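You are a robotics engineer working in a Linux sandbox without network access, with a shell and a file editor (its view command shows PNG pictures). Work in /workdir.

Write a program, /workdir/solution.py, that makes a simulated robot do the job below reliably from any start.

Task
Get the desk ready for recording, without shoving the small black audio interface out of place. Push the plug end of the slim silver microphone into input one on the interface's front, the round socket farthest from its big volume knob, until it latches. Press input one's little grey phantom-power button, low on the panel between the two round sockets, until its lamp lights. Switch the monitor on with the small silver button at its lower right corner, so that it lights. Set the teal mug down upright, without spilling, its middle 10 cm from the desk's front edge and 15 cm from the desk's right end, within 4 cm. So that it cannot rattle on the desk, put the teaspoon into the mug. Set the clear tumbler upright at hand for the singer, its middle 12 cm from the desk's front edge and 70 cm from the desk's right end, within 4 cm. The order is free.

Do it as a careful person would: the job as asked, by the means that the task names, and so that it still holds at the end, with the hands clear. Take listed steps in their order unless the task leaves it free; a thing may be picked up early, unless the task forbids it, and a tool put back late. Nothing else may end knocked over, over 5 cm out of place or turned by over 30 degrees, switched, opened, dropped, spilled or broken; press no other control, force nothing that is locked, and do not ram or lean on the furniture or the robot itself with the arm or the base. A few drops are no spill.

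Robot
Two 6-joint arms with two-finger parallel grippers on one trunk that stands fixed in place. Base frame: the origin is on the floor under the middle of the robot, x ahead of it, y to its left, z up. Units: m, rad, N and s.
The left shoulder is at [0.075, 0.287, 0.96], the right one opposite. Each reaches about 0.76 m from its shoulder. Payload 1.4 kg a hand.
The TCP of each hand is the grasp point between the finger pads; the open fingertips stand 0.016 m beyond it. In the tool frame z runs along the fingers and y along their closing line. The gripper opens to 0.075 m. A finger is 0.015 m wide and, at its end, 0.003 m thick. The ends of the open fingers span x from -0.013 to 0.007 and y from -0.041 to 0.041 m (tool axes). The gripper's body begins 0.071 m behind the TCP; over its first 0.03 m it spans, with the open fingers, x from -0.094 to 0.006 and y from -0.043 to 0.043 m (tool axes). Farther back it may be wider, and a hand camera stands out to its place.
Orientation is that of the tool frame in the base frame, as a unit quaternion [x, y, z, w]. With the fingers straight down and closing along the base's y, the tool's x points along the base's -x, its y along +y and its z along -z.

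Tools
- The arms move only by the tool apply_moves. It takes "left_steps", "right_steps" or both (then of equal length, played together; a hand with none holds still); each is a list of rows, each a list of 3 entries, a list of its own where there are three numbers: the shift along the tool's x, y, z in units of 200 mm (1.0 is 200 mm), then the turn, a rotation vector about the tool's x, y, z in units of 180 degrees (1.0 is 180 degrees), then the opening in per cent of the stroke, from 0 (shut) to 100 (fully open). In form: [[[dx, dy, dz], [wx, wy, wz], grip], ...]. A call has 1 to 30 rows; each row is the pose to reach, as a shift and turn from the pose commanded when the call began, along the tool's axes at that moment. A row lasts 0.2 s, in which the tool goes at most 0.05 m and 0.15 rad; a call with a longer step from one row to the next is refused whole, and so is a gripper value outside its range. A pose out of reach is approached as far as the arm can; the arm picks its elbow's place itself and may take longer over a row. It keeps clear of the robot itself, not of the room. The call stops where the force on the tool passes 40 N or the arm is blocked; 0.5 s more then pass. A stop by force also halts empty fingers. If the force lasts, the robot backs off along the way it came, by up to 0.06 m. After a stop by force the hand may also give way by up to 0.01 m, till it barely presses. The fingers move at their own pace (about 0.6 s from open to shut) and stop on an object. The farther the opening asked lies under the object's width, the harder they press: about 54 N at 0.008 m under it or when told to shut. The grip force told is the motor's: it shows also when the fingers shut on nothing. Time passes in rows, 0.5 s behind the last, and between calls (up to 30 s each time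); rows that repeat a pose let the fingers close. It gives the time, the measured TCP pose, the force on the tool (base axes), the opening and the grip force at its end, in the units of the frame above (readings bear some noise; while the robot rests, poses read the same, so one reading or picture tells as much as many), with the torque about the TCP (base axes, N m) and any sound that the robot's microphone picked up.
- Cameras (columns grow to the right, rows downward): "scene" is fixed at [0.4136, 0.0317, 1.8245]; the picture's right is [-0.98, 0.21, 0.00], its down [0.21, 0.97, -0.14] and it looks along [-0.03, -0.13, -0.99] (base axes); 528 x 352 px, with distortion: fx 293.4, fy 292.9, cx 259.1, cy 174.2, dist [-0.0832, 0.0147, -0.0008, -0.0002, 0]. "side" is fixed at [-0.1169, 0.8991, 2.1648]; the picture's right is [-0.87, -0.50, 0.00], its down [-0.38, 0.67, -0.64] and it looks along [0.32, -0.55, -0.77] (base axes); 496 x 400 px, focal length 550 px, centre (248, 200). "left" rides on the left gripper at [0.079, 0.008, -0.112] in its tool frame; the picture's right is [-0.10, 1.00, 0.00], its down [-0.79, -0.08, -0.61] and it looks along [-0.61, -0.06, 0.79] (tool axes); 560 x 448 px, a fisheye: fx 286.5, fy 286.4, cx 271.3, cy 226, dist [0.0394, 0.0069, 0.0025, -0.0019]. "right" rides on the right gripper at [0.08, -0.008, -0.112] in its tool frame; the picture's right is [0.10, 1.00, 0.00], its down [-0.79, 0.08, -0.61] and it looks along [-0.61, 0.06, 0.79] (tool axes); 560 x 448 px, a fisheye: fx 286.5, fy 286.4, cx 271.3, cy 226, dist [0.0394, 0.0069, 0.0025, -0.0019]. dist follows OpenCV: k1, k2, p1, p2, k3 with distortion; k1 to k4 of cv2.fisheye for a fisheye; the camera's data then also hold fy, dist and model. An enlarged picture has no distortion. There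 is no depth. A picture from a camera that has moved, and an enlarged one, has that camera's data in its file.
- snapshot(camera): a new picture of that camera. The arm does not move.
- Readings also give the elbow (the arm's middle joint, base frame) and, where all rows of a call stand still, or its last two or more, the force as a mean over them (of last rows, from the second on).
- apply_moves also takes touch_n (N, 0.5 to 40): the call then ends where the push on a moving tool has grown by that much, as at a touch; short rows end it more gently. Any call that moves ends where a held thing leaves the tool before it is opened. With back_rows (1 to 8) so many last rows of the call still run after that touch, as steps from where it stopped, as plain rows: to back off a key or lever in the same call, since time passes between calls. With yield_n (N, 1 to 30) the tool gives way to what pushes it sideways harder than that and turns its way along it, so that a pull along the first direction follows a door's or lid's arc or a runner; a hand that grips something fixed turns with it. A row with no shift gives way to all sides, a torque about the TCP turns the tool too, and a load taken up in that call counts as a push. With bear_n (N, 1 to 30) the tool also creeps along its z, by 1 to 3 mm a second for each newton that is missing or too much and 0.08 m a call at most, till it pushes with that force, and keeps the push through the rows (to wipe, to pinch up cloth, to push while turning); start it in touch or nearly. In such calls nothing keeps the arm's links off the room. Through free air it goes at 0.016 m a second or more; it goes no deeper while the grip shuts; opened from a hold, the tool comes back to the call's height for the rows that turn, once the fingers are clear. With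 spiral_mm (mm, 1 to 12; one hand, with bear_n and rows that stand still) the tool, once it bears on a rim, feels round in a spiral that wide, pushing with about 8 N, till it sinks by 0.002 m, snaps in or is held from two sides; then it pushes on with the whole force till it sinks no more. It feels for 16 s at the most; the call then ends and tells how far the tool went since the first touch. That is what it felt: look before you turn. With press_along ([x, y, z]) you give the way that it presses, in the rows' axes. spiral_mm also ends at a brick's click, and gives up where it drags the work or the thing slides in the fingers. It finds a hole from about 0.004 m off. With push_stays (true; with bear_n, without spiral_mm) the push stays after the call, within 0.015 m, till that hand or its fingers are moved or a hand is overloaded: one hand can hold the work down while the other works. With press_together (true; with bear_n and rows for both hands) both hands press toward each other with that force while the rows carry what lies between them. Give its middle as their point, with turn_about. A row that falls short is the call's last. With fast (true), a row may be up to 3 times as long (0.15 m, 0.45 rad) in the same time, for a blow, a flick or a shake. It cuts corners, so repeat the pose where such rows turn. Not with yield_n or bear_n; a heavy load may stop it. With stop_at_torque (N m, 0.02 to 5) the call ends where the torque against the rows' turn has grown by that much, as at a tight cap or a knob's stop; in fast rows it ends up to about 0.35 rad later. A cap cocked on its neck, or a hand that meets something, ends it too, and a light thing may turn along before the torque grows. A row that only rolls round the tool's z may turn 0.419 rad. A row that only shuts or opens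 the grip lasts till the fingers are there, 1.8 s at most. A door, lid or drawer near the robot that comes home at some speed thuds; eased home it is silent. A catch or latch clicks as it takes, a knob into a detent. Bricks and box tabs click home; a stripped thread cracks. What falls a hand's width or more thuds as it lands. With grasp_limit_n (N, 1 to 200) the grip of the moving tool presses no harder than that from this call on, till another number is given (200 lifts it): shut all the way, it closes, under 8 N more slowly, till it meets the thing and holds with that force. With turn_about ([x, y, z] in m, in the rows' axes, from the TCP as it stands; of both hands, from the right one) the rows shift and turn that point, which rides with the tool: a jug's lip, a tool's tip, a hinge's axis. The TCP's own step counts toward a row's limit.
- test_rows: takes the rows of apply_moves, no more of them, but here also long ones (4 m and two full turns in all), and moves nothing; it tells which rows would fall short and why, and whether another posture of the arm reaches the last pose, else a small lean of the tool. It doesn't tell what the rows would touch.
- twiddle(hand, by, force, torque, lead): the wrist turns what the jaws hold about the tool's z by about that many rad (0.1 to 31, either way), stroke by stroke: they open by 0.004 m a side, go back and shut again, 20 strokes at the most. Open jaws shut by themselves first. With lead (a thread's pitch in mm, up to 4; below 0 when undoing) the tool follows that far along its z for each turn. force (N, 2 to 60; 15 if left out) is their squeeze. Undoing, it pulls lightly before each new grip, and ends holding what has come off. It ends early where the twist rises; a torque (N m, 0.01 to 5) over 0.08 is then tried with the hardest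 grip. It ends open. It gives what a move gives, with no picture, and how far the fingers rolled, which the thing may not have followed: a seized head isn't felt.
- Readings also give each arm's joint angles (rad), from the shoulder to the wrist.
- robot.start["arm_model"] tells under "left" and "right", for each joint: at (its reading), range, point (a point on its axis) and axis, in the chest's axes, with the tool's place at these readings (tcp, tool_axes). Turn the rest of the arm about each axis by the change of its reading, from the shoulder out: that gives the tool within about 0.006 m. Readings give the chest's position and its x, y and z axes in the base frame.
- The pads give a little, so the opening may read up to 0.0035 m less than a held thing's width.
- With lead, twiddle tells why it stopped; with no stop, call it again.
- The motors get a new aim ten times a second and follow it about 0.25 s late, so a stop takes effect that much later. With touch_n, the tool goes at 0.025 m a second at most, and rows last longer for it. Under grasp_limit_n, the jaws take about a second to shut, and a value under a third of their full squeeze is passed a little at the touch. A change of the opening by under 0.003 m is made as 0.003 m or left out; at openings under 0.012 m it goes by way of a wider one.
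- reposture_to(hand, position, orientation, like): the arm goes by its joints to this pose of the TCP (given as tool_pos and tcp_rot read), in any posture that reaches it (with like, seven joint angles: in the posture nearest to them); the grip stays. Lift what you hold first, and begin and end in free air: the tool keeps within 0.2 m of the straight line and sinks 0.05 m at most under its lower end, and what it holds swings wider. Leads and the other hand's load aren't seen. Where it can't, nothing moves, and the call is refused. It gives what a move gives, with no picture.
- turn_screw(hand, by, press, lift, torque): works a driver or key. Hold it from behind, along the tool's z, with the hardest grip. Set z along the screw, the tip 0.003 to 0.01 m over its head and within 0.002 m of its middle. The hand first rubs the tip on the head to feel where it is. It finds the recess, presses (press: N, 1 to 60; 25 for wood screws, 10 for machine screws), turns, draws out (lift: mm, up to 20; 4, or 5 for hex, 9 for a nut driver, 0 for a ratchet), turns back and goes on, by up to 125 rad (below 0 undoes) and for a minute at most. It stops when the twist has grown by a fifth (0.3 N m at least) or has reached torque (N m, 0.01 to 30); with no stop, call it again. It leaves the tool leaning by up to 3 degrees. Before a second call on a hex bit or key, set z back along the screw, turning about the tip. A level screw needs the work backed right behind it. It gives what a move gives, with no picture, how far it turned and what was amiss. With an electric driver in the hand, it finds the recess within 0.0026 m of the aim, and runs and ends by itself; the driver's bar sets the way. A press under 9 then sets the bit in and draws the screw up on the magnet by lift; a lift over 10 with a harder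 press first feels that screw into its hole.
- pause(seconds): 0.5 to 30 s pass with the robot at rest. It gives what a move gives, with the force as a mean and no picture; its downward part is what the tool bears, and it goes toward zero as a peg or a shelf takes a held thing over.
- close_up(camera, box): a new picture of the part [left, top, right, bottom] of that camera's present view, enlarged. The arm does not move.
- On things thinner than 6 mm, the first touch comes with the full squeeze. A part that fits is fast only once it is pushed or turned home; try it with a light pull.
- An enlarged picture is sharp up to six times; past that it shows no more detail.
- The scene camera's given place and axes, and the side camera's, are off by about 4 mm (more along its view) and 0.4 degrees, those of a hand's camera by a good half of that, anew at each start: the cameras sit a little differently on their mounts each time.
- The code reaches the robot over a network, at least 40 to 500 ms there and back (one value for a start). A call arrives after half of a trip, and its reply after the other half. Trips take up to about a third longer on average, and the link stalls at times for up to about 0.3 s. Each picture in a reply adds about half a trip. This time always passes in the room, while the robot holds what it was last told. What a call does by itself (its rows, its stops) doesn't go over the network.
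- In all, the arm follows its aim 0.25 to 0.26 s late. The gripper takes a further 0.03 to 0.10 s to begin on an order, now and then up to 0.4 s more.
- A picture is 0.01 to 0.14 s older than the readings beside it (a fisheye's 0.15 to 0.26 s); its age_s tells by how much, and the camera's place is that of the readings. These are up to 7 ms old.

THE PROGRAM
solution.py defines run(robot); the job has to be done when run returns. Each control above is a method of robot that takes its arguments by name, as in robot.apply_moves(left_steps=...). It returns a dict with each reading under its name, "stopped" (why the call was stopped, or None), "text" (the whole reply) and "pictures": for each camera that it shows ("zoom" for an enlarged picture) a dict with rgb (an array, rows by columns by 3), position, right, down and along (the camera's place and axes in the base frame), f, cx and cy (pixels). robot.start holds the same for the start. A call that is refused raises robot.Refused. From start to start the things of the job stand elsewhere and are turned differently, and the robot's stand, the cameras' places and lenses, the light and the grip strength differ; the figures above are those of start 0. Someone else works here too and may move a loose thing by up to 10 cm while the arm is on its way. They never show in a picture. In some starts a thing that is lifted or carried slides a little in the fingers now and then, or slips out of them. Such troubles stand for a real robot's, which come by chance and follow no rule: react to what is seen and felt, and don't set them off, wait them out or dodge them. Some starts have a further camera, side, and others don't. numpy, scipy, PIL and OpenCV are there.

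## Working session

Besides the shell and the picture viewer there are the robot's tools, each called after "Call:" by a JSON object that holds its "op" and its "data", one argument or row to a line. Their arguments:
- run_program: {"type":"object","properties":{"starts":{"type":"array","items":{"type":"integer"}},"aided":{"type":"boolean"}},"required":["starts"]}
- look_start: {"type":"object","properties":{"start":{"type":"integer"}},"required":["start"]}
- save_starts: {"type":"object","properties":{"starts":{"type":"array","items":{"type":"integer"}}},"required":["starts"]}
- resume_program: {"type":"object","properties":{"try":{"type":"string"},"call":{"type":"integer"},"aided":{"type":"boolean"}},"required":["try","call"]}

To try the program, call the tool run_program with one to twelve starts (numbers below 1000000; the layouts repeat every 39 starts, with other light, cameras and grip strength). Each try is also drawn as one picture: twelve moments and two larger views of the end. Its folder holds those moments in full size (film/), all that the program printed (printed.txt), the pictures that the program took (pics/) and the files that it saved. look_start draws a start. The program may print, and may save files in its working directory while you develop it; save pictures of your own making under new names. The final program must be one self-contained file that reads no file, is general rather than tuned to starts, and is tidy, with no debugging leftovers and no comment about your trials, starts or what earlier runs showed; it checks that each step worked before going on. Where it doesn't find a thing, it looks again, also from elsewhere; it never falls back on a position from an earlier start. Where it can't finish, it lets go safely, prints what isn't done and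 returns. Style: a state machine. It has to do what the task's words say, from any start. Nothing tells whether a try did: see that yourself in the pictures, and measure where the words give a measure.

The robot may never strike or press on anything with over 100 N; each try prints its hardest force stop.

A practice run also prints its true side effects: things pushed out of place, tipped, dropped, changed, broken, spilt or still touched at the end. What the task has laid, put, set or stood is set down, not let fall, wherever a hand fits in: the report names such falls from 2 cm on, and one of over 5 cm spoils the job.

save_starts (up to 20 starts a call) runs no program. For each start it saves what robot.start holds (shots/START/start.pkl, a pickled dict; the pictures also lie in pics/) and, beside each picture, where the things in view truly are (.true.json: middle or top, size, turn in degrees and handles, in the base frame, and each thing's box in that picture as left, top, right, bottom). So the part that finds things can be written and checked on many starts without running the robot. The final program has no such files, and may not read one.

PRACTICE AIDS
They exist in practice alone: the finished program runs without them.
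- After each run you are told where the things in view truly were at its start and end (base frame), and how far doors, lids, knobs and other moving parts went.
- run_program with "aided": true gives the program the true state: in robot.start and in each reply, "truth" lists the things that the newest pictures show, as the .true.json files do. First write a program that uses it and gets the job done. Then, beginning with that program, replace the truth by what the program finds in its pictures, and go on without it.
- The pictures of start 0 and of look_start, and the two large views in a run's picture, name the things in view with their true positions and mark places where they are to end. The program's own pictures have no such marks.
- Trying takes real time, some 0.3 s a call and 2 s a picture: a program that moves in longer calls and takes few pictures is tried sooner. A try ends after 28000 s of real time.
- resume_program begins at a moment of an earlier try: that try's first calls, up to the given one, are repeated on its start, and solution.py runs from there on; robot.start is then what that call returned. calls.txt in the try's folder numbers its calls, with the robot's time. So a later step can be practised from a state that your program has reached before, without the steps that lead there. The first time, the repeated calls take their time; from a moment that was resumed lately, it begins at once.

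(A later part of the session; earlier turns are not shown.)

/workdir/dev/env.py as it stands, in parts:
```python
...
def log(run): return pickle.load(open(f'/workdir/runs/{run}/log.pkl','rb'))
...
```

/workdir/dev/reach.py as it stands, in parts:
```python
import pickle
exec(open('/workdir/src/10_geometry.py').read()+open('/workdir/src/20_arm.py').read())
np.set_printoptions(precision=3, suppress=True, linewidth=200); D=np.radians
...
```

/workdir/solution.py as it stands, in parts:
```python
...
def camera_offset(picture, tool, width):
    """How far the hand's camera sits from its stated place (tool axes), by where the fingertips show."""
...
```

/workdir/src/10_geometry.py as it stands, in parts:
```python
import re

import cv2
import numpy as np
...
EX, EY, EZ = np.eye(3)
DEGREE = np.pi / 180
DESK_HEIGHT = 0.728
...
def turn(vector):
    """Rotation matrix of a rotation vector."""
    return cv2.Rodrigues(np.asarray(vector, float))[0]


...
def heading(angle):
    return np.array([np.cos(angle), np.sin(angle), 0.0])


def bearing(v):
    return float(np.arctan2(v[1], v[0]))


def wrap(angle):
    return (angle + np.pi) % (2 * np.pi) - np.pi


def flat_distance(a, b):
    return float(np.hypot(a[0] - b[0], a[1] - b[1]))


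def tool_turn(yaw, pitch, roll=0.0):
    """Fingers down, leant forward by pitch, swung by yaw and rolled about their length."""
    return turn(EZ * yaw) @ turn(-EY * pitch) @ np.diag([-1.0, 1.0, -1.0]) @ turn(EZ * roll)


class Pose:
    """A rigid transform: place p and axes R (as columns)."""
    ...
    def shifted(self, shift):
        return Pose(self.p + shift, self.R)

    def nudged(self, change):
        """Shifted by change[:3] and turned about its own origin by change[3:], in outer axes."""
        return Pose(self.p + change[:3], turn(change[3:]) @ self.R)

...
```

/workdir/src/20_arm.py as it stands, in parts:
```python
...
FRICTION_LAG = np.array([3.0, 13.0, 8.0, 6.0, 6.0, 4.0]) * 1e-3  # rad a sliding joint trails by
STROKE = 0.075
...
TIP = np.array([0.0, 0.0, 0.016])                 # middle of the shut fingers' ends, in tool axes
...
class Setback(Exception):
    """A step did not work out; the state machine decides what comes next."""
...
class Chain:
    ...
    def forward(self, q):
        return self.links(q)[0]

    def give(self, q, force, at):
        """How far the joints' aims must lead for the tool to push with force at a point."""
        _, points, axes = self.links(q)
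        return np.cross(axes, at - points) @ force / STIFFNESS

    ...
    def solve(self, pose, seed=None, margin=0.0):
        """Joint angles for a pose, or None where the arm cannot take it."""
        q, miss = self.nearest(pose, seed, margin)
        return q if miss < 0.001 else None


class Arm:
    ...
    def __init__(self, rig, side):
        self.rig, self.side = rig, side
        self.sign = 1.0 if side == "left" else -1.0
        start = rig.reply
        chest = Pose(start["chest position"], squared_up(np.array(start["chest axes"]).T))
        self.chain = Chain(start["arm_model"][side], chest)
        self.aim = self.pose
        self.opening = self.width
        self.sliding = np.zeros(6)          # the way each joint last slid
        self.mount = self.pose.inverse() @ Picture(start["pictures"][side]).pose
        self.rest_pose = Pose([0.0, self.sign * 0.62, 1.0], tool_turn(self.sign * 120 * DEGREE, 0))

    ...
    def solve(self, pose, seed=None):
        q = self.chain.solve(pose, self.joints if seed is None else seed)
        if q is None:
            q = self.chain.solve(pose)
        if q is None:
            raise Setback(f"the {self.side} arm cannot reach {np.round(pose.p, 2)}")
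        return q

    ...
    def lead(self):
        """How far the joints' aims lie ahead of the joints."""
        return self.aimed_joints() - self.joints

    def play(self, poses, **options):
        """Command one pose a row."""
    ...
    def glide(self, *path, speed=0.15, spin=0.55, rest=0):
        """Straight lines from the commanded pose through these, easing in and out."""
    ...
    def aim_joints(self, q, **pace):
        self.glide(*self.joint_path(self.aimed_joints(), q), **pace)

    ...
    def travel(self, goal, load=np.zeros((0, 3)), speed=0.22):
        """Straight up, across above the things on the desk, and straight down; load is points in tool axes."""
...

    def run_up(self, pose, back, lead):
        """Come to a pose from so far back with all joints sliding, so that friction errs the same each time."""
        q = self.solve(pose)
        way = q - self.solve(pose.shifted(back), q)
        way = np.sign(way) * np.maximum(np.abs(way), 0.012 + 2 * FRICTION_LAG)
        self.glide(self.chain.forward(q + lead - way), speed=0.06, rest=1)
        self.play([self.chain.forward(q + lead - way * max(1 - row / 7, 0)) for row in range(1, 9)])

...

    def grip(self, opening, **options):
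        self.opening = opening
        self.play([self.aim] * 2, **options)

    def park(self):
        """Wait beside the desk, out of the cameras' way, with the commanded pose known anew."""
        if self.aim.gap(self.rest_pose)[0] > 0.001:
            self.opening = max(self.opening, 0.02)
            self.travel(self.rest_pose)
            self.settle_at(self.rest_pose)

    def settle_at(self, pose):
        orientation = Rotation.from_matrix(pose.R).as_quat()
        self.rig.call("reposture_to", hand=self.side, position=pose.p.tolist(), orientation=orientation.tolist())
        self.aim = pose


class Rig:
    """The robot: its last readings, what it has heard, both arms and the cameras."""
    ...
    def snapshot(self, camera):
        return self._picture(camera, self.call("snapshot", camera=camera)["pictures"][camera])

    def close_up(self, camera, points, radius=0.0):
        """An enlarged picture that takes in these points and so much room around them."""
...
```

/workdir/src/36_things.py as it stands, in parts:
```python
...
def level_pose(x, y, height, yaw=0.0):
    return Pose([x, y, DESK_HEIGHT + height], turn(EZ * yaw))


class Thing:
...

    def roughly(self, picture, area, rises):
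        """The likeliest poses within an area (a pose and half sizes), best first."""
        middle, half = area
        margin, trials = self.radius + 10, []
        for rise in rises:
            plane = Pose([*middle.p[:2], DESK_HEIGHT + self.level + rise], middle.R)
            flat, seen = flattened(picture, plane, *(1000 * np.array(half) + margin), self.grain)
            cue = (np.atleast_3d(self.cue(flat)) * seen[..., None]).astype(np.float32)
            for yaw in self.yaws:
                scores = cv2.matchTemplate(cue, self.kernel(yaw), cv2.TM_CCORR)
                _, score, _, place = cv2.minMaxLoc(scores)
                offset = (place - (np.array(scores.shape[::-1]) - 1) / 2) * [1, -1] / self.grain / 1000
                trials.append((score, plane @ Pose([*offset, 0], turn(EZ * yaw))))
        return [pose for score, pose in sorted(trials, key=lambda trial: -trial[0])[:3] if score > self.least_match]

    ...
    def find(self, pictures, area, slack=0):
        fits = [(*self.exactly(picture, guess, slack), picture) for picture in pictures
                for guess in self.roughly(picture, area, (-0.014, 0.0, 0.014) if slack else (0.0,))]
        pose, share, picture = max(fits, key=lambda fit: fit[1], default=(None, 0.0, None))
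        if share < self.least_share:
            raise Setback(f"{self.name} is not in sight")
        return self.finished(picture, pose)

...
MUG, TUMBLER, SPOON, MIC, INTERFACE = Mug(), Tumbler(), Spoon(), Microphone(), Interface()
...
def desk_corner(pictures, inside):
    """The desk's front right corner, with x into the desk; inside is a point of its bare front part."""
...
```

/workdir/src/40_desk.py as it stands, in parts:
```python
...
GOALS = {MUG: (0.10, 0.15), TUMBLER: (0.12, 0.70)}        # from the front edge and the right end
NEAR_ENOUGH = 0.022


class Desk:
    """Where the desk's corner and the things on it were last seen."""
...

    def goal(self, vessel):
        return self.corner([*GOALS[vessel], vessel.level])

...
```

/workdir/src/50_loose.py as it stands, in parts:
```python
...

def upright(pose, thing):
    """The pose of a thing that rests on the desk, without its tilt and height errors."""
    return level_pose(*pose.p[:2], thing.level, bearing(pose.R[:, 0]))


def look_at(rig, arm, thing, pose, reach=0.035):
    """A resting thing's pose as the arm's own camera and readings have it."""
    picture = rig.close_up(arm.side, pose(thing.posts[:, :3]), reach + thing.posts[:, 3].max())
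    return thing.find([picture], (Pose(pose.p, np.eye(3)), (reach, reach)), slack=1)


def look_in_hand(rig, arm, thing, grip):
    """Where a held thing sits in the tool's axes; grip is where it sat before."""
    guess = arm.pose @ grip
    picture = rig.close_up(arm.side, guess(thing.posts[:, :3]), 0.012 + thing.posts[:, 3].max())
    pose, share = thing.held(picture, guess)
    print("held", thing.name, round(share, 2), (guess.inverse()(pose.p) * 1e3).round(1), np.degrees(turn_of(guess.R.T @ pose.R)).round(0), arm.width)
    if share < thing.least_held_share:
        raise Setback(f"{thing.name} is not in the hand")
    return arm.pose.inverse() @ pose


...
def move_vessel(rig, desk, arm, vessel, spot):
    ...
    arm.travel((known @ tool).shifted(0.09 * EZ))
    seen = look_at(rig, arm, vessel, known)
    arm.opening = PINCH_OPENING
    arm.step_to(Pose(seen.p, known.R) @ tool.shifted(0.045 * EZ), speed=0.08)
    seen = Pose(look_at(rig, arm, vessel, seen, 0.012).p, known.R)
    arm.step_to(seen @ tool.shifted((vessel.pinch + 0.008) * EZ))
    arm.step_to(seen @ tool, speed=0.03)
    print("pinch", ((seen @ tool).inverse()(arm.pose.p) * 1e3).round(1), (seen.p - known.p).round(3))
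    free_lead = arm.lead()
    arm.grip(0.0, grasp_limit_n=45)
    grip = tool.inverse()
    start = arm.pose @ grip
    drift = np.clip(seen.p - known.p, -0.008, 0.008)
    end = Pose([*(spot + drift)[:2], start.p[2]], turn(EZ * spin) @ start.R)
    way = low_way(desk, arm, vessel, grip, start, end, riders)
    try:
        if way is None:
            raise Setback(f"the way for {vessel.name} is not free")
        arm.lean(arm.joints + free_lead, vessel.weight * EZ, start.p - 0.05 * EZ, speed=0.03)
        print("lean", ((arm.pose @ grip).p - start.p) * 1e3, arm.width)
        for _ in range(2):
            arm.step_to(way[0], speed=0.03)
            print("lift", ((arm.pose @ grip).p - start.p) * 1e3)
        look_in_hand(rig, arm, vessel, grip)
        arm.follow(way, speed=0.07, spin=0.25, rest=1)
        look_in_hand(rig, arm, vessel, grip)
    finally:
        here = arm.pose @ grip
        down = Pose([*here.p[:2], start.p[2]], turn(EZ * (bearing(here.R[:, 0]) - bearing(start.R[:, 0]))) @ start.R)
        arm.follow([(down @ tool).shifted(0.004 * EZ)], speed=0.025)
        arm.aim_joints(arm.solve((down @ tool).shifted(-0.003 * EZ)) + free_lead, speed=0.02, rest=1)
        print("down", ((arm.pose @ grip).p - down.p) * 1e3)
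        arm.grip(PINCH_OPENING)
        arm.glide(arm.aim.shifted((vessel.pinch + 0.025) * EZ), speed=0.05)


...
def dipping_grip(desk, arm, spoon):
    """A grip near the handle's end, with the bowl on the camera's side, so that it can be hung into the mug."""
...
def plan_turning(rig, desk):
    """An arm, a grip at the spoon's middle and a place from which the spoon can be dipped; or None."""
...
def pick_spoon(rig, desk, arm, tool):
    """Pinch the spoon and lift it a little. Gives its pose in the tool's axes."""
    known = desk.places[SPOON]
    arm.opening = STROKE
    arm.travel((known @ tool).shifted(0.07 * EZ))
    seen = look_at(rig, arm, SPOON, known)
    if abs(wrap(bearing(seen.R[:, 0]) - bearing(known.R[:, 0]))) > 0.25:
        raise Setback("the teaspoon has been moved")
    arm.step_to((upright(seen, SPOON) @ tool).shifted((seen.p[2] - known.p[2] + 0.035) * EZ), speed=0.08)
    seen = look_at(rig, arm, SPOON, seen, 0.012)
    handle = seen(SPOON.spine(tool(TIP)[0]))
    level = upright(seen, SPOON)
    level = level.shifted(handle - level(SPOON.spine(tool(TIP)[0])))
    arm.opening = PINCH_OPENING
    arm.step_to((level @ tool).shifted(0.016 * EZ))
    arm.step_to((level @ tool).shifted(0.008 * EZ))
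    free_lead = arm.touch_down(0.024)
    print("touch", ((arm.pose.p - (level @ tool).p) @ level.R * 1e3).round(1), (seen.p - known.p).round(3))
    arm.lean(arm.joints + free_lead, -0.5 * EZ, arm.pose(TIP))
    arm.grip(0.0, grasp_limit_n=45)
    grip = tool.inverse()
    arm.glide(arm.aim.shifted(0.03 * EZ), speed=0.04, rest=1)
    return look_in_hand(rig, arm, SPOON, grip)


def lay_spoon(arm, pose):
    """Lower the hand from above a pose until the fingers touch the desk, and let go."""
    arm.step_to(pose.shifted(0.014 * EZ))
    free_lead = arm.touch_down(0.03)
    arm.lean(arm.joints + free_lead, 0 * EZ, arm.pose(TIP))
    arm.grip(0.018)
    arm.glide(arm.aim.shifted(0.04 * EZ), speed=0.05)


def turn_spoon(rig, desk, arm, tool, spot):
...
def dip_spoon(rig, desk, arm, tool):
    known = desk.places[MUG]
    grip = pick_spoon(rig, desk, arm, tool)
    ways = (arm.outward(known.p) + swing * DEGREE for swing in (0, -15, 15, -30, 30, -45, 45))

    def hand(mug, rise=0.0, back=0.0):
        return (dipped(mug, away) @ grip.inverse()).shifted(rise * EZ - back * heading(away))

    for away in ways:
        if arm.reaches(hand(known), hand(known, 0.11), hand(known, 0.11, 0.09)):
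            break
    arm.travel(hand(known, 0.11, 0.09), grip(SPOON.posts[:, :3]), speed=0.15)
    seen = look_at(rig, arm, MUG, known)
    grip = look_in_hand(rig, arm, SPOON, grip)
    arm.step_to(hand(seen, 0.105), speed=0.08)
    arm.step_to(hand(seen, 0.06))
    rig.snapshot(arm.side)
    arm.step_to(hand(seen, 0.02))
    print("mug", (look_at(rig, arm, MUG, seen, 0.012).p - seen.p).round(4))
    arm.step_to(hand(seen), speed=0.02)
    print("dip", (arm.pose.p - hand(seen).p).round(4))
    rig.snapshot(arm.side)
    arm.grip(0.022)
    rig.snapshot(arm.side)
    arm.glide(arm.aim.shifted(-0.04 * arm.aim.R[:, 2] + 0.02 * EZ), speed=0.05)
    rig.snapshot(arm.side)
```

```bash
cd /workdir && cat dev/e13.py dev/e14.py dev/e15.py dev/e8.py
```

```text
def main(robot):
    rig=Rig(robot); T=truth(robot.start); L,R=rig.left,rig.right
    def tag(t): robot.log[-1][2]['tag']=t
    def now(n): return truth(robot.log[-1][2]).get(n,{}).get('now')
    resync(rig)
    for a in (L,): swing(a,Pose([0.0,a.sign*0.62,1.0],tool_turn(a.sign*D(120),0))); calibrate(rig,a); tag('cal')
    P=settle(rig,true_panel(T),robot)
    rlead=touch_top(R,P([0.02,0.0215,-0.045]),62,range(30,60,5))
    for f in (3,8,12,16): st=lean(R,R.joints+rlead,-f*EZ,R.pose(TIP))
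    print('held',st,R.pose.gap(R.aim),R.force,box(rig,robot))
    M=true_mic(T); L.opening=0.045
    def grasp(M):
        Rm=tool_turn(bearing(-M.R[:,2]),D(35)); return Pose(M([0,0,0.058])+[0,0,0.008],Rm)
    swing(L,grasp(M).shifted([0,0,0.13])); L.glide(grasp(M).shifted([0,0,0.05]),rest=1)
    for dz in (0.022,0.0):
        pic=rig.close_up('left',M([[0,0,0.0],[0,0,0.14]]),0.025); tag('mic'); M,sh=trace(pic,M,mic_edges,[0.008,0.008,0.008,0.05,0.05,0.2],[0.012,0.006,0.003,0.0015,0.001])
        L.step_to(grasp(M).shifted([0,0,dz]),rest=1)
    H=L.pose.inverse()@M
    L.grip(0)
    L.glide(L.aim.shifted([0,0,0.04]),speed=0.06,rest=1)
    pic=rig.close_up('left',(L.pose@H)([[0,0,0.0],[0,0,0.12]]),0.03); tag('mic'); M,sh=trace(pic,L.pose@H,mic_edges,[0.004,0.003,0.004,0.02,0.04,0.2],[0.005,0.003,0.0015,0.001,0.001]); H=L.pose.inverse()@M
    seat=lambda P,gap: P@Pose([0,0,gap],np.c_[EY,-EX,EZ])
    L.glide((seat(P,0.06)@H.inverse()).shifted([0,0,0.03]),(seat(P,0.04)@H.inverse()).shifted([0,0,0.008]),speed=0.1,rest=1)
    def measure(P,H,play=0.03):
        pic=rig.close_up('left',np.r_[P([[0.095,0,0],[-0.02,0.02,0]]),(L.pose@H)([[0,0,0.11]])],0.012); tag('ins')
        P=PANEL.find(pic,P,reach=20,spread=0.07,play=play); M,sh=trace(pic,L.pose@H,mic_edges,[0.002,0.001,0.002,0.01,0.02,0.1],[0.002,0.001,0.001]); d=seat(P,0).inverse()@M
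        t=truth(robot.log[-1][2])
        print(len(robot.log)-1,(d.p*1e3).round(1),np.degrees(turn_of(d.R)).round(0),round(sh,2),(L.force@P.R).round(0),R.force.round(0),t.get('audio interface',{}).get('centre'),heard(rig))
        return P,L.pose.inverse()@M,d
    P,H,d=measure(P,H,0.1); L.step_to(seat(P,0.02)@H.inverse(),rest=1)
    for gap in (0.012,0.004,0.004,0.004,0.004):
        P,H,d=measure(P,H)
        if np.hypot(*d.p[:2])<0.0008 and d.p[2]<0.006: break
        approach(L,seat(P,gap)@H.inverse(),P.R[:,2]*0.010,rows=7)
    lead=L.lead()
    L.run([L.aim.shifted(-P.R[:,2]*0.006)],0.01,rest=2); P,H,d=measure(P,H)
    for f in (4,6,8,10,12,14,16):
        M=L.pose@H; want=Pose(M.p,seat(P,0).R)@H.inverse()
        st=lean(L,L.solve(want)+lead,-f*P.R[:,2],M.p); print(f,st,round(L.pose.gap(L.aim)[0],3),end=' '); h=heard(rig); P,H,d=measure(P,H)
        if h or st: break
    lean(L,L.joints+lead,0*EZ,L.pose.p); P,H,d=measure(P,H)
    lean(L,L.joints+lead,5*P.R[:,2],(L.pose@H).p); P,H,d=measure(P,H)
    lean(L,L.joints+lead,0*EZ,L.pose.p); L.grip(0.04); L.glide(L.aim.shifted([-0.01,0,0.035]),speed=0.05,rest=1); rig.close_up('left',P([0.03,0,0.02]),0.07); tag('end')
    L.glide(L.aim.shifted([-0.02,0,0.09]))
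    L.opening=0.055; tip=np.array([0,-0.055/2-0.0015,0.016])
    Rm=tool_turn(bearing(-P.R[:,2])+D(5),D(65),D(90)); print('tip side',(Rm@tip)[2])
    at=lambda P,gap: Pose(P(PANEL.button+[0.001,0,gap])-Rm@tip,Rm)
    swing(L,at(P,0.04).shifted([0,-0.01,0.11])); L.glide(at(P,0.04).shifted([0,-0.005,0.04]),rest=1)
    for gap in (0.025,0.012):
        pic=rig.close_up('left',P([0.04,0,0]),0.06); tag('48'); P=PANEL.find(pic,P)
        L.step_to(at(P,gap).shifted([0,0,gap/3]),rest=1)
    for i in range(2):
        print(approach(L,at(P,0.003),P.R[:,2]*0.010,rows=7))
        lead=L.lead(); q=L.solve(at(P,-0.001))+lead
        lean(L,q,-3*P.R[:,2],L.pose(tip)); print('press',heard(rig),(P.inverse()(L.pose(tip))-PANEL.button)*1e3)
        rig.call('pause',seconds=3); print(heard(rig)); rig.close_up('left',P([0.06,0,0]),0.09); tag('48p'); print(now('input one phantom power button'))
        lean(L,L.joints+lead,0*EZ,L.pose.p)
        L.glide(at(P,0.02),at(P,0.03).shifted([0,0,0.02]),speed=0.05,rest=1); print('back',heard(rig)); rig.close_up('left',P([0.06,0,0]),0.09); tag('48p')
        if i==0: approach(L,at(P,0.008),P.R[:,2]*0.010)
    L.glide(at(P,0.04).shifted([0,0,0.15]))
    lean(R,R.joints+rlead,0*EZ,R.pose.p); R.glide(R.aim.shifted([0,0,0.06]),R.aim.shifted([-0.1,-0.15,0.15]))
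    B=true_bezel(T); L.opening=0; Rm=tool_turn(D(-14),D(80),D(-90)); at=lambda B,gap: Pose(B(BEZEL.button+[0,0,gap])-Rm@TIP,Rm)
    swing(L,at(B,0.1).shifted([0,0,0.03])); L.glide(at(B,0.05),rest=1)
    for gap in (0.02,0.006):
        pic=rig.close_up('left',B([0.01,0,0]),0.05); tag('mon'); B=BEZEL.find(pic,B); print(approach(L,at(B,gap),B.R[:,2]*0.01))
    lead=L.lead(); q=L.solve(at(B,-0.001))+lead
    for f in (1,3,5):
        lean(L,q,-f*B.R[:,2],L.pose(TIP)); h=heard(rig); print('press',h,(B.inverse()(L.pose(TIP))-BEZEL.button)*1e3,L.force); rig.snapshot('left'); print(now('monitor power button'))
        if h: break
    lean(L,L.joints+lead,0*EZ,L.pose.p)
    L.glide(at(B,0.05),speed=0.05,rest=1); rig.close_up('left',B([0.01,0,0]),0.05); tag('mon'); rig.snapshot('left'); tag('mon')
    swing(L,Pose(P([0.04,0.07,0.07]),tool_turn(0,D(40)))); rig.close_up('left',P([0.08,0,0]),0.1); tag('48p')
def main(robot):
    rig,T=resumed(robot,'017_start0',59); L,R=rig.left,rig.right
    H=inhand(rig,H0); P,H,d=measure(rig,true_panel(T),H,0.05); H1=H
    lead=L.lead()
    for u,l in ((-0.8,-0.2),(-1.6,-0.2),(-0.8,-1),(-2.4,-0.2),(-0.8,0.6),(0.5,-0.2)):
        print('aim',u,l,approach(L,seat(P,-0.003)@Pose([u/1e3,l/1e3,0],np.eye(3))@H.inverse(),P.R[:,2]*0.010,lead=lead,rows=7)); P,H,d=measure(rig,P,H1)
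        lean(L,L.joints+lead,-3*P.R[:,2],(L.pose@H).p); P,H,d=measure(rig,P,H1)
        if d.p[2]<-0.004: break
        lean(L,L.joints+lead,0*EZ,L.pose.p)
    else: return
    for f in (4,5,6,7,8,9,10,11,12):
        M=L.pose@H; want=Pose(M.p,seat(P,0).R)@H.inverse()
        st=lean(L,L.solve(want)+lead,-f*P.R[:,2],M.p); print(f,st,end=' '); h=heard(rig); P,H,d=measure(rig,P,H1)
        if h or st: break
PRESSES=((0,),(0.043,))
def main(robot):
    rig,T=resumed(robot,'017_start0',59,'019_start0',11,'020_start0',19); L,R=rig.left,rig.right
    def tag(t): robot.log[-1][2]['tag']=t
    def now(): return [truth(robot.log[-1][2]).get(f'input {n} phantom power button',{}).get('now') for n in('one','two')]
    P=true_panel(T); pic=rig.close_up('left',P([0.04,0,0]),0.06); P=PANEL.find(pic,P)
    tip=np.array([0,-0.055/2-0.0015,0.016])
    Rm=tool_turn(bearing(-P.R[:,2])-D(5),D(65),D(90))
    for j,group in enumerate(PRESSES):
      for a in group:
        at=lambda P,gap: Pose(P(PANEL.button+[0.001+a,-0.001,gap])-Rm@tip,Rm)
        if j:
            L.opening=0.055; swing(L,at(P,0.04).shifted([0,-0.01,0.11])); L.glide(at(P,0.04).shifted([0,-0.005,0.04]),rest=1)
            for gap in (0.025,0.012):
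                pic=rig.close_up('left',P([0.04,0,0]),0.06); P=PANEL.find(pic,P); L.step_to(at(P,gap).shifted([0,0,gap/3]),rest=1)
        print(approach(L,at(P,0.002),P.R[:,2]*0.010,rows=7),heard(rig))
        lead=L.lead(); q=L.solve(at(P,-0.001))+lead
        for f in (0,0.5,1,1.5,2,2.5,3,3.5):
            lean(L,q,-f*P.R[:,2],L.pose(tip),speed=0.01); h=heard(rig); rig.snapshot('left'); print(f,h,((P.inverse()(L.pose(tip))-PANEL.button)*1e3).round(1),now())
            if f>=2.5: break
        rig.call('pause',seconds=6); print('pause',heard(rig))
        L.glide(L.aim.shifted(P.R[:,2]*0.03),speed=0.05,rest=1); print('back',heard(rig))
        L.glide(at(P,0.04).shifted([0,0,0.15])); L.opening=0.075
      swing(L,Pose(P([0.05,0.08,0.07]),tool_turn(0,D(30)))); L.glide(Pose(P([0.05,0.03,0.07]),tool_turn(0,D(30))),rest=1); rig.close_up('left',P([0.08,0,0]),0.1); tag('48p'); rig.close_up('left',P([0.04,0,0]),0.045); tag('48p')
      L.glide(L.aim.shifted([0,0,0.1]))
def main(robot):
    rig=Rig(robot); T=truth(robot.start); L,R=rig.left,rig.right
    def tag(t): robot.log[-1][2]['tag']=t
    resync(rig)
    for a in (L,R): swing(a,Pose([0.0,a.sign*0.62,1.0],tool_turn(a.sign*D(120),0))); calibrate(rig,a); tag('cal')
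    P=true_panel(T)
    hold(rig,P,16,robot)
    P=Pose(P.p-[0.003,0,0.0205],turn(turn_of(np.c_[P.R[:,0],EZ,np.cross(P.R[:,0],EZ)])))
    L.opening=0.055; tip=np.array([0,0.055/2+0.0015,0.016])
    Rm=tool_turn(bearing(-P.R[:,2])-D(14),D(65),D(-90))
    at=lambda P,gap: Pose(P(PANEL.button+[0.002,0,gap])-Rm@tip,Rm)
    swing(L,at(P,0.04).shifted([0,0,0.13])); L.glide(at(P,0.04).shifted([0,0,0.015]),rest=1)
    for gap in (0.02,0.010):
        pic=rig.close_up('left',P([0.04,0,0]),0.06); tag('48'); P=PANEL.find(pic,P); print(truth(robot.log[-1][2]).get('audio interface'))
        L.step_to(at(P,gap),rest=1)
    rs=np.random.RandomState(0)
    for rows in (2,4,7):
      print('rows',rows)
      for i in range(5): print(approach(L,at(P,0.008).shifted(rs.randn(3)*0.001),P.R[:,2]*0.010,rows=rows).round(1),(L.lead()*1e3).round(0))
    for i in range(2):
        print(approach(L,at(P,0.003),P.R[:,2]*0.010))
        q=L.solve(at(P,-0.001))+L.lead()
        lean(L,q,-3*P.R[:,2],L.pose(tip)); print('press',heard(rig),(P.inverse()(L.pose(tip))-PANEL.button)*1e3)
        L.glide(at(P,0.03).shifted([0,0,0.012]),speed=0.05,rest=1); print('back',heard(rig)); rig.close_up('left',P([0.08,0,0]),0.1); tag('48p')
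        approach(L,at(P,0.008),P.R[:,2]*0.010)
    L.glide(at(P,0.06).shifted([0,0,0.13]))
    B=true_bezel(T); L.opening=0; Rm=tool_turn(D(-14),D(80),D(-90)); at=lambda B,gap: Pose(B(BEZEL.button+[0,0,gap])-Rm@TIP,Rm)
    swing(L,at(B,0.1).shifted([0,0,0.03])); L.glide(at(B,0.05),rest=1)
    for gap in (0.02,0.006):
        pic=rig.close_up('left',B([0.01,0,0]),0.05); tag('mon'); B=BEZEL.find(pic,B); print(approach(L,at(B,gap),B.R[:,2]*0.01))
    q=L.solve(at(B,-0.001))+L.lead()
    for f in (1,3,5):
        lean(L,q,-f*B.R[:,2],L.pose(TIP)); print('press',heard(rig),(B.inverse()(L.pose(TIP))-BEZEL.button)*1e3,L.force); rig.snapshot('left'); print(truth(robot.log[-1][2]).get('monitor power button',{}).get('now'))
    L.glide(at(B,0.05),speed=0.05,rest=1); rig.close_up('left',B([0.01,0,0]),0.05); tag('mon'); rig.snapshot('left'); tag('mon')
    rig.close_up('left',P([0.08,0,0]),0.1) if 0 else None
```

View /workdir/start0/pics/000_scene.png

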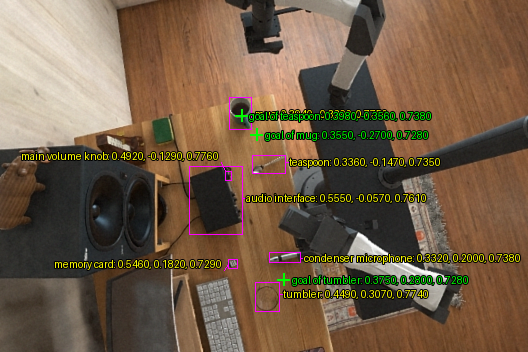

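```bash
cd /workdir && ls runs | tail -30 | tr '\n' ' '; python3 - <<'E'
import json,glob
for f in sorted(glob.glob('/workdir/shots/0/pics/*.true.json'))[-1:]:
    for t in json.load(open(f))['things']: print({k:v for k,v in t.items() if k!='box'})
E
cat dev/f3.py dev/f1.py
```

```text
013_start4 014_start0 015_start0 015_start2 015_start3 015_start4 015_start5 015_start9 016_start0 016_start3 017_start0 018_start0 019_start0 020_start0 021_start0 022_start0 023_start0 024_start0 025_start10 025_start14 025_start17 025_start24 025_start26 025_start27 025_start3 025_start30 025_start33 025_start36 025_start5 025_start6 {'name': 'audio interface', 'centre': [0.555, -0.057, 0.761], 'size': [0.213, 0.043, 0.129], 'yaw': -84.0, 'tilt': 81, 'foot_top_z': [0.728, 0.795]}
{'name': 'mug', 'centre': [0.394, -0.339, 0.775], 'size': [0.116, 0.078, 0.095], 'yaw': 103.0, 'tilt': 0, 'foot_top_z': [0.728, 0.823], 'handles': [[0.382, -0.286, 0.783]]}
{'name': 'desk front', 'top': [0.385, 0.25, 0.728], 'size': [1.22, 0.22], 'yaw': -90.0}
{'name': 'teaspoon', 'centre': [0.336, -0.147, 0.735], 'size': [0.14, 0.029, 0.014], 'yaw': 14.0, 'tilt': 0, 'foot_top_z': [0.728, 0.742], 'handles': [[0.317, -0.152, 0.735]]}
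{'name': 'tumbler', 'centre': [0.449, 0.307, 0.774], 'size': [0.08, 0.078, 0.092], 'yaw': -91.0, 'tilt': 0, 'foot_top_z': [0.728, 0.82]}
{'name': 'condenser microphone', 'centre': [0.332, 0.2, 0.738], 'size': [0.02, 0.021, 0.16], 'yaw': -90.0, 'tilt': 90, 'foot_top_z': [0.726, 0.75]}
{'name': 'input one gain knob', 'centre': [0.48, 0.003, 0.78], 'handles': [[0.479, 0.003, 0.78]], 'moves': 'turns', 'axis': [0.98, 0.1, -0.16], 'pivot': [0.486, 0.004, 0.779], 'now': 0.0, 'shut_open': [0.0, 270.0]}
{'name': 'input two gain knob', 'centre': [0.484, -0.04, 0.781], 'handles': [[0.483, -0.04, 0.781]], 'moves': 'turns', 'axis': [0.98, 0.1, -0.16], 'pivot': [0.491, -0.039, 0.78], 'now': 0.0, 'shut_open': [0.0, 270.0]}
{'name': 'monitor mix knob', 'centre': [0.487, -0.059, 0.78], 'handles': [[0.486, -0.059, 0.78]], 'moves': 'turns', 'axis': [0.98, 0.1, -0.16], 'pivot': [0.493, -0.058, 0.779], 'now': 135.0, 'shut_open': [0.0, 270.0]}
{'name': 'main volume knob', 'centre': [0.492, -0.129, 0.776], 'handles': [[0.491, -0.13, 0.776]], 'moves': 'turns', 'axis': [0.98, 0.1, -0.16], 'pivot': [0.499, -0.129, 0.775], 'now': 45.0, 'shut_open': [0.0, 270.0]}
{'name': 'memory card', 'centre': [0.546, 0.182, 0.729], 'size': [0.024, 0.002, 0.032], 'yaw': -78.0, 'tilt': 90, 'foot_top_z': [0.728, 0.73]}
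{'name': 'headphone volume knob', 'centre': [0.497, -0.158, 0.783], 'handles': [[0.496, -0.158, 0.783]], 'moves': 'turns', 'axis': [0.98, 0.1, -0.16], 'pivot': [0.503, -0.157, 0.782], 'now': 0.0, 'shut_open': [0.0, 270.0]}
{'name': 'headphone plug', 'centre': [0.502, -0.158, 0.755], 'size': [0.01, 0.03, 0.046], 'yaw': -84.0, 'tilt': 78, 'foot_top_z': [0.736, 0.774]}
exec(open('dev/env.py').read())
ims=[]
for s in S:
    T=layout(s); Q=true_pose(T,MUG); p=tagged(f'025_start{s}','tile')[0]
    MUG.least_match=0; g=MUG.roughly(p,(level_pose(0.44,-0.2,0),(0.18,0.3)),(0,))[0]
    flat,seen=flattened(p,g,50,50,0.7); sc=(MUG.cue(flat)*MUG.kernel(0)).sum()
    P,sh=MUG.exactly(p,g,0); print(s,((g.p-Q.p)*1e3).round(0),round(sc,2),((P.p-Q.p)*1e3).round(0),round(sh,2))
    im=overlay(p,P,MUG.edges,k=3); c=(p.pixel(P.p-[0,0,0.03])*3).astype(int); im=cv2.copyMakeBorder(im,200,200,200,200,0)[c[1]+95:c[1]+305,c[0]+95:c[0]+305]; ims.append(im)
grid(ims,6)
exec(open('dev/env.py').read())
import warnings; warnings.simplefilter('ignore')
def true_pose(T,th):
    if th is MUG:
        t=T['mug']; h=heading(D(t['yaw'])); return Pose(np.r_[(np.array(t['centre'])-0.019*h)[:2],0.823],turn(EZ*D(t['yaw'])))
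    if th is TUMBLER: return Pose(np.r_[T['tumbler']['centre'][:2],0.82],np.eye(3))
    if th is SPOON: return Pose(T['teaspoon']['centre'],turn(EZ*D(T['teaspoon']['yaw'])))
    if th is MIC: return Pose(T['condenser microphone']['centre'],np.eye(3))
    t=T['audio interface']; return Pose(t['centre'],turn(EZ*D(t['yaw']+90)))
if __name__=='__main__':
  for s in S:
    T=layout(s); ps=tagged(f'025_start{s}','tile'); t0=time.time(); out=[]
    area=(level_pose(0.44,0,0),(0.26,0.52))
    B=INTERFACE.find(ps,area); C=desk_corner(ps,B.p-[0.15,0,0]); X,Y,_=T['desk front']['top']
    out.append(f"desk {((C.p-[X-0.13,Y-0.67,0])[:2]*1e3).round(0)} {np.degrees(bearing(C.R[:,0])):.0f}")
    area=(C@Pose([0.17,0.48,0],np.eye(3)),(0.18,0.48))
    for th in (INTERFACE,MUG,TUMBLER,SPOON,MIC):
        try:
            P=th.find(ps,area) if th is not INTERFACE else B; Q=true_pose(T,th)
            sh=max(th.exactly(p,P,0)[1] for p in ps)
            out.append(f"{th.name[4:7]} {((P.p-Q.p)[:2]*1e3).round(0)} {np.degrees(wrap(bearing(P.R[:,0])-bearing(Q.R[:,0]))):.0f} s{sh:.2f}")
        except Setback as e: out.append(str(e))
    print(s,' | '.join(out),round(time.time()-t0))
```

```bash
cd /workdir && python3 - <<'E'
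import re
p='src/20_arm.py'; s=open(p).read()
s=s.replace('''        self.sliding = np.zeros(6)          # the way each joint last slid
''','''        self.sliding = np.zeros(6)          # the way each joint last slid
        self.free_lead = np.zeros(6)        # the joints' lead when the hand last hung free
''')
old=s[s.index('    def run_up(self'):s.index('    def grip(self')]
new='''    def run_up(self, pose, back):
        """Come to a pose from so far back with all joints sliding, so that friction errs the same each time."""
        q = self.solve(pose)
        way = q - self.solve(pose.shifted(back), q)
        way = np.sign(way) * np.maximum(np.abs(way), 0.012 + 2 * FRICTION_LAG)
        self.glide(self.chain.forward(q + self.free_lead - way), speed=0.06, rest=1)
        self.play([self.chain.forward(q + self.free_lead - way * max(1 - row / 7, 0)) for row in range(1, 9)])

    def poise(self):
        """Note the lead that the hand needs while it touches nothing."""
        self.free_lead = self.lead()

    def lean(self, force, at, pose=None, speed=0.04):
        """Aim the joints past a pose, or past where they are, so that the tool pushes with force at a point."""
        q = self.joints if pose is None else self.solve(pose)
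        self.aim_joints(q + self.free_lead + self.chain.give(self.joints, force, at), speed=speed, spin=0.25, rest=2)

    def relax(self):
        self.lean(np.zeros(3), self.pose.p)

    def touch_down(self, depth, step=0.003):
        """Sink until the hand stays behind its command, as it does on something solid."""
        start, height = self.aim, self.pose.p[2]
        self.poise()
        for sunk in np.arange(step, depth + step, step):
            self.glide(start.shifted(-sunk * EZ), speed=0.03, rest=1)
            if self.pose.p[2] - (height - sunk) > 0.004:
                return
        raise Setback(f"the {self.side} hand felt nothing under it")

'''
s=s.replace(old,new)
open(p,'w').write(s)

p='src/36_things.py'; s=open(p).read()
s=s.replace('''"""The likeliest poses within an area (a pose and half sizes), best first."""''','''"""Scores and poses of the best matches within an area (a pose and half sizes), best first."""''')
s=s.replace('''        return [pose for score, pose in sorted(trials, key=lambda trial: -trial[0])[:3] if score > self.least_match]''','''        return [trial for trial in sorted(trials, key=lambda trial: -trial[0])[:3] if trial[0] > self.least_match]''')
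s=s.replace('''                for guess in self.roughly(picture, area, (-0.014, 0.0, 0.014) if slack else (0.0,))]''','''                for _, guess in self.roughly(picture, area, slack)]''')
s=s.replace("def roughly(self, picture, area, rises):","def roughly(self, picture, area, slack):").replace("        for rise in rises:\n            plane = Pose([*middle","        for rise in (-0.014, 0.0, 0.014) if slack else (0.0,):\n            plane = Pose([*middle")
s=s.replace('''        if share < self.least_share:
''','''        note("find", self.name, slack, share)
        if share < self.least_share:
''')
open(p,'w').write(s)
E
cat > src/45_survey.py <<'E'


# ---------------------------------------------------------------- looking at the desk

WITHIN_REACH = level_pose(0.44, 0.0, 0.0), (0.26, 0.52)        # its middle and half sizes


def upright(pose, thing):
    """The pose of a thing that rests on the desk, without its tilt and height errors."""
    return level_pose(*pose.p[:2], thing.level, bearing(pose.R[:, 0]))


def look_at(rig, camera, thing, pose, reach=0.035):
    """A resting thing's pose, from an enlarged picture of the place where it should be."""
    picture = rig.close_up(camera, pose(thing.posts[:, :3]), reach + thing.posts[:, 3].max())
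    return thing.find([picture], (Pose(pose.p, np.eye(3)), (reach, reach)), slack=int(camera in rig.arms))


def calibrate(rig, arm):
    """Find where the hand's camera sits, by the open fingertips; against another background if need be."""
    for swing in (0.0, 0.25, -0.25, 0.5):
        arm.opening = STROKE
        arm.glide(arm.rest_pose.nudged(np.r_[0, 0, 0, 0, 0, -arm.sign * swing]), rest=3)
        picture = rig.close_up(arm.side, arm.pose([[0.005, -0.04, 0.013], [0.005, 0.04, 0.013]]), 0.016)
        offset = camera_offset(picture, arm.pose, arm.width)
        note("cal", arm.side, swing, offset)
        if offset is not None:
            arm.mount = arm.mount.shifted(offset)
            break
    arm.glide(arm.rest_pose)


class Overview:
    """What one camera sees of the desk. Its wide pictures are taken only when they are needed."""

    def __init__(self, rig, camera):
        self.rig, self.camera, self.taken = rig, camera, []

    @property
    def pictures(self):
        if not self.taken:
            middle, (depth, width) = WITHIN_REACH
            for y in (-0.65 * width, 0.0, 0.65 * width):
                with suppress(Setback):
                    box = [[dx, y + dy, z] for dx in (-depth, depth) for dy in (-0.23, 0.23) for z in (0, 0.09)]
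                    self.taken.append(self.rig.close_up(self.camera, middle(box)))
        return self.taken

    def candidates(self, thing, area, last_seen):
        if last_seen is not None:
            yield last_seen
        tried, slack = [], int(self.camera in self.rig.arms)
        trials = [trial for picture in self.pictures for trial in thing.roughly(picture, area, slack)]
        for _, pose in sorted(trials, key=lambda trial: -trial[0]):
            if all(flat_distance(pose.p, place) > 0.02 for place in tried):
                tried.append(pose.p)
                yield pose

    def seek(self, thing, area, last_seen):
        for pose in self.candidates(thing, area, last_seen):
            with suppress(Setback):
                return upright(look_at(self.rig, self.camera, thing, pose), thing)
        return None


def overviews(rig):
    """Views of the desk from the fixed cameras, and then from the hands."""
    for camera in ("scene", "side"):
        if camera in rig.robot.start["pictures"]:
            yield Overview(rig, camera)
    for arm in (rig.right, rig.left):
        arm.opening = STROKE
        arm.travel(Pose([0.30, arm.sign * 0.2, DESK_HEIGHT + 0.30], tool_turn(0, 30 * DEGREE)))
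        yield Overview(rig, arm.side)
        arm.park()


def survey(rig, desk, things):
    """Find the desk's corner, once, and these things anew; those that no camera shows are forgotten."""
    missing = {thing: desk.places.pop(thing, None) for thing in things}
    for view in overviews(rig):
        for thing, last_seen in list(missing.items()):
            if desk.corner is None and INTERFACE in desk.places:
                with suppress(Setback):
                    desk.corner = desk_corner(view.pictures, desk.places[INTERFACE]([-0.15, 0, 0]))
            pose = view.seek(thing, desk.front_part(), last_seen)
            note("survey", view.camera, thing, pose)
            if pose is not None:
                desk.places[thing] = pose
                del missing[thing]
        if desk.corner is not None and not missing:
            break
    for arm in rig.arms.values():
        arm.park()
E
python3 - <<'E'
p='/workdir/src/40_desk.py'; s=open(p).read()
s=s.replace('''    def goal(self, vessel):''','''    def front_part(self):
        """The area where loose things can be: its middle and half sizes."""
        if self.corner is None:
            return WITHIN_REACH
        return self.corner @ Pose([0.19, 0.48, 0], np.eye(3)), (0.20, 0.48)

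    def goal(self, vessel):''')
s=s.replace("NEAR_ENOUGH = 0.022\n","NEAR_ENOUGH = 0.022\nWITHIN_REACH = level_pose(0.44, 0.0, 0.0), (0.26, 0.52)   # an area: its middle and half sizes\n")
open(p,'w').write(s)
p='/workdir/src/45_survey.py'; s=open(p).read()
s=s.replace("WITHIN_REACH = level_pose(0.44, 0.0, 0.0), (0.26, 0.52)        # its middle and half sizes\n\n\n","")
open(p,'w').write(s)
p='/workdir/src/10_geometry.py'; s=open(p).read()
s=s.replace("import re\n","import re\nfrom contextlib import suppress\n",1).rstrip()+"\n"
open(p,'w').write(s)

p='/workdir/src/50_loose.py'; s=open(p).read()
a=s.index("def upright(");b=s.index("def look_in_hand")
s=s[:a]+s[b:]
s=s.replace("look_at(rig, arm, ","look_at(rig, arm.side, ").replace("print(","note(")
s=s.replace("    free_lead = arm.lead()\n","    arm.poise()\n")
s=s.replace("arm.lean(arm.joints + free_lead, vessel.weight * EZ, start.p - 0.05 * EZ, speed=0.03)","arm.lean(vessel.weight * EZ, start.p - 0.05 * EZ, speed=0.03)")
s=s.replace("arm.aim_joints(arm.solve((down @ tool).shifted(-0.003 * EZ)) + free_lead, speed=0.02, rest=1)","arm.lean(0 * EZ, down.p, (down @ tool).shifted(-0.003 * EZ), speed=0.02)")
s=s.replace("free_lead = arm.touch_down","arm.touch_down")
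s=s.replace("arm.lean(arm.joints + free_lead, -0.5 * EZ, arm.pose(TIP))","arm.lean(-0.5 * EZ, arm.pose(TIP))").replace("arm.lean(arm.joints + free_lead, 0 * EZ, arm.pose(TIP))","arm.relax()")
s=s.replace("    rig.snapshot(arm.side)\n","    note(\"pic\", rig.snapshot(arm.side))\n")
open(p,'w').write(s)
E
cat > dev/logger.py <<'E'


import pickle,inspect,traceback,time as _time
_L=None; _NOTES=[]
class _Logged:
    def __init__(s,robot): s._r=robot; s.start=robot.start; s.Refused=robot.Refused; s.log=[('start',{},robot.start)]; s.T={}; s.T.update(truth(robot.start)); s.t=0
    def __getattr__(s,name):
        f=getattr(s._r,name)
        def g(**k):
            try: r=f(**k)
            except s.Refused as e: note('REFUSED',name,str(e)[:200]); s.log.append((name,k,{'refused':str(e)})); raise
            st=[fr.function for fr in inspect.stack(0)[1:9]]
            q=dict(r); q['by']=st; s.T.update(truth(r)); s.t=r.get('time',s.t)
            if name not in('close_up','snapshot'): q.pop('pictures',None)
            s.log.append((name,k,q))
            if r.get('heard') or r.get('stopped'): note('  !',r.get('heard',''),r.get('stopped') or '',st[2:6])
            return r
        return g
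def truth(r): return {t['name']:t for t in r.get('truth',[])}
np.set_printoptions(precision=3, suppress=True, linewidth=200)
D=np.radians
def true_pose(T,th):
    if th is MUG:
        t=T['mug']; h=heading(D(t['yaw'])); return Pose(np.r_[(np.array(t['centre'])-0.019*h)[:2],0.823],turn(EZ*D(t['yaw'])))
    if th is TUMBLER: return Pose(np.r_[T['tumbler']['centre'][:2],0.82],np.eye(3))
    if th is SPOON: return Pose(T['teaspoon']['centre'],turn(EZ*D(T['teaspoon']['yaw'])))
    if th is MIC: return Pose(T['condenser microphone']['centre'],np.eye(3))
    t=T['audio interface']; return Pose(t['centre'],turn(EZ*D(t['yaw']+90)))
_N={'mug':'mug','tum':'tumbler','spoon':'teaspoon','mic':'condenser microphone','box':'audio interface'}
def tr(n):
    t=_L.T.get(_N.get(n,n)) if _L else None
    return t and f"<{n} {t.get('centre')} y{t.get('yaw')} t{t.get('tilt')}>"
def _fmt(a):
    if isinstance(a,Picture): return ''
    if isinstance(a,Thing): return a.name[4:]
    if isinstance(a,Pose): return f"{a.p.round(3)}y{np.degrees(bearing(a.R[:,0])):.0f}"
    if isinstance(a,np.ndarray): return str(a.round(1) if np.abs(a).max()>1.5 else a.round(4)).replace('  ',' ')
    if isinstance(a,float): return f"{a:.3g}"
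    return str(a)
def note(*a):
    if _L is None: return
    if a[0]=='survey' and a[3] is not None:
        try: Q=true_pose(_L.T,a[2]); a=a+('err',(a[3].p-Q.p)[:2]*1e3,round(np.degrees(wrap(bearing(a[3].R[:,0])-bearing(Q.R[:,0])))))
        except KeyError: pass
    _NOTES.append(f"#{len(_L.log)-1} t{_L.t:.0f} "+' '.join(map(_fmt,a)))
def run(robot):
    global _L
    _L=_Logged(robot); t0=_time.time()
    try: main(_L)
    except Exception: _NOTES.append(traceback.format_exc()); print(_NOTES[-1][-300:])
    finally:
        note('end real',_time.time()-t0,'cpu',_time.process_time())
        pickle.dump(_L.log,open('log.pkl','wb')); open('notes.txt','w').write('\n'.join(_NOTES)+'\n')
def begin(robot,things=None):
    rig=Rig(robot); desk=Desk()
    for a in rig.arms.values(): a.settle_at(a.pose)
    for a in rig.arms.values(): a.park(); calibrate(rig,a)
    survey(rig,desk,things or (INTERFACE,MUG,TUMBLER,SPOON,MIC))
    if 'desk front' in robot.T: X,Y,_=robot.T['desk front']['top']; note('corner err',(desk.corner.p[:2]-[X-0.13,Y-0.67])*1e3,desk.corner)
    return rig,desk
E
cat > tools/mk.sh <<'E'
#!/bin/bash
# mk.sh dev/eN.py : builds an exploration solution.py
cd /workdir; cat src/[1-8]*.py dev/logger.py "$@" > solution.py; python3 -m py_compile solution.py
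E
cat > dev/e18.py <<'E'
def main(robot):
    rig,desk=begin(robot); L,R=rig.left,rig.right
    move_vessel(rig,desk,R,MUG,desk.goal(MUG)); R.park(); survey(rig,desk,(MUG,SPOON)); note(desk.goal(MUG))
    tool=dipping_grip(desk,R,desk.places[SPOON])
    if tool is None:
        arm,tool,spot=plan_turning(rig,desk); note('turn',spot); turn_spoon(rig,desk,arm,tool,spot); arm.park(); survey(rig,desk,(SPOON,)); tool=dipping_grip(desk,R,desk.places[SPOON])
    dip_spoon(rig,desk,R,tool); R.park(); rig.close_up('scene',desk.places[MUG].p,0.1); note(tr('spoon'),tr('mug'))
    move_vessel(rig,desk,L,TUMBLER,desk.goal(TUMBLER)); L.park(); survey(rig,desk,(TUMBLER,)); note(desk.goal(TUMBLER))
E
sed -i 's/^for _f in sorted(glob.glob(.\/workdir\/src\/\*.py.)).*/def note(*a): pass\nfor _f in sorted(glob.glob("\/workdir\/src\/[1-8]*.py")): exec(compile(open(_f).read(),_f,"exec"))/' dev/env.py
tools/mk.sh dev/e18.py && python3 -c "import solution" && head -3 dev/env.py
```

```text
import pickle,glob,json,sys,time
def note(*a): pass
for _f in sorted(glob.glob("/workdir/src/[1-8]*.py")): exec(compile(open(_f).read(),_f,"exec"))
```

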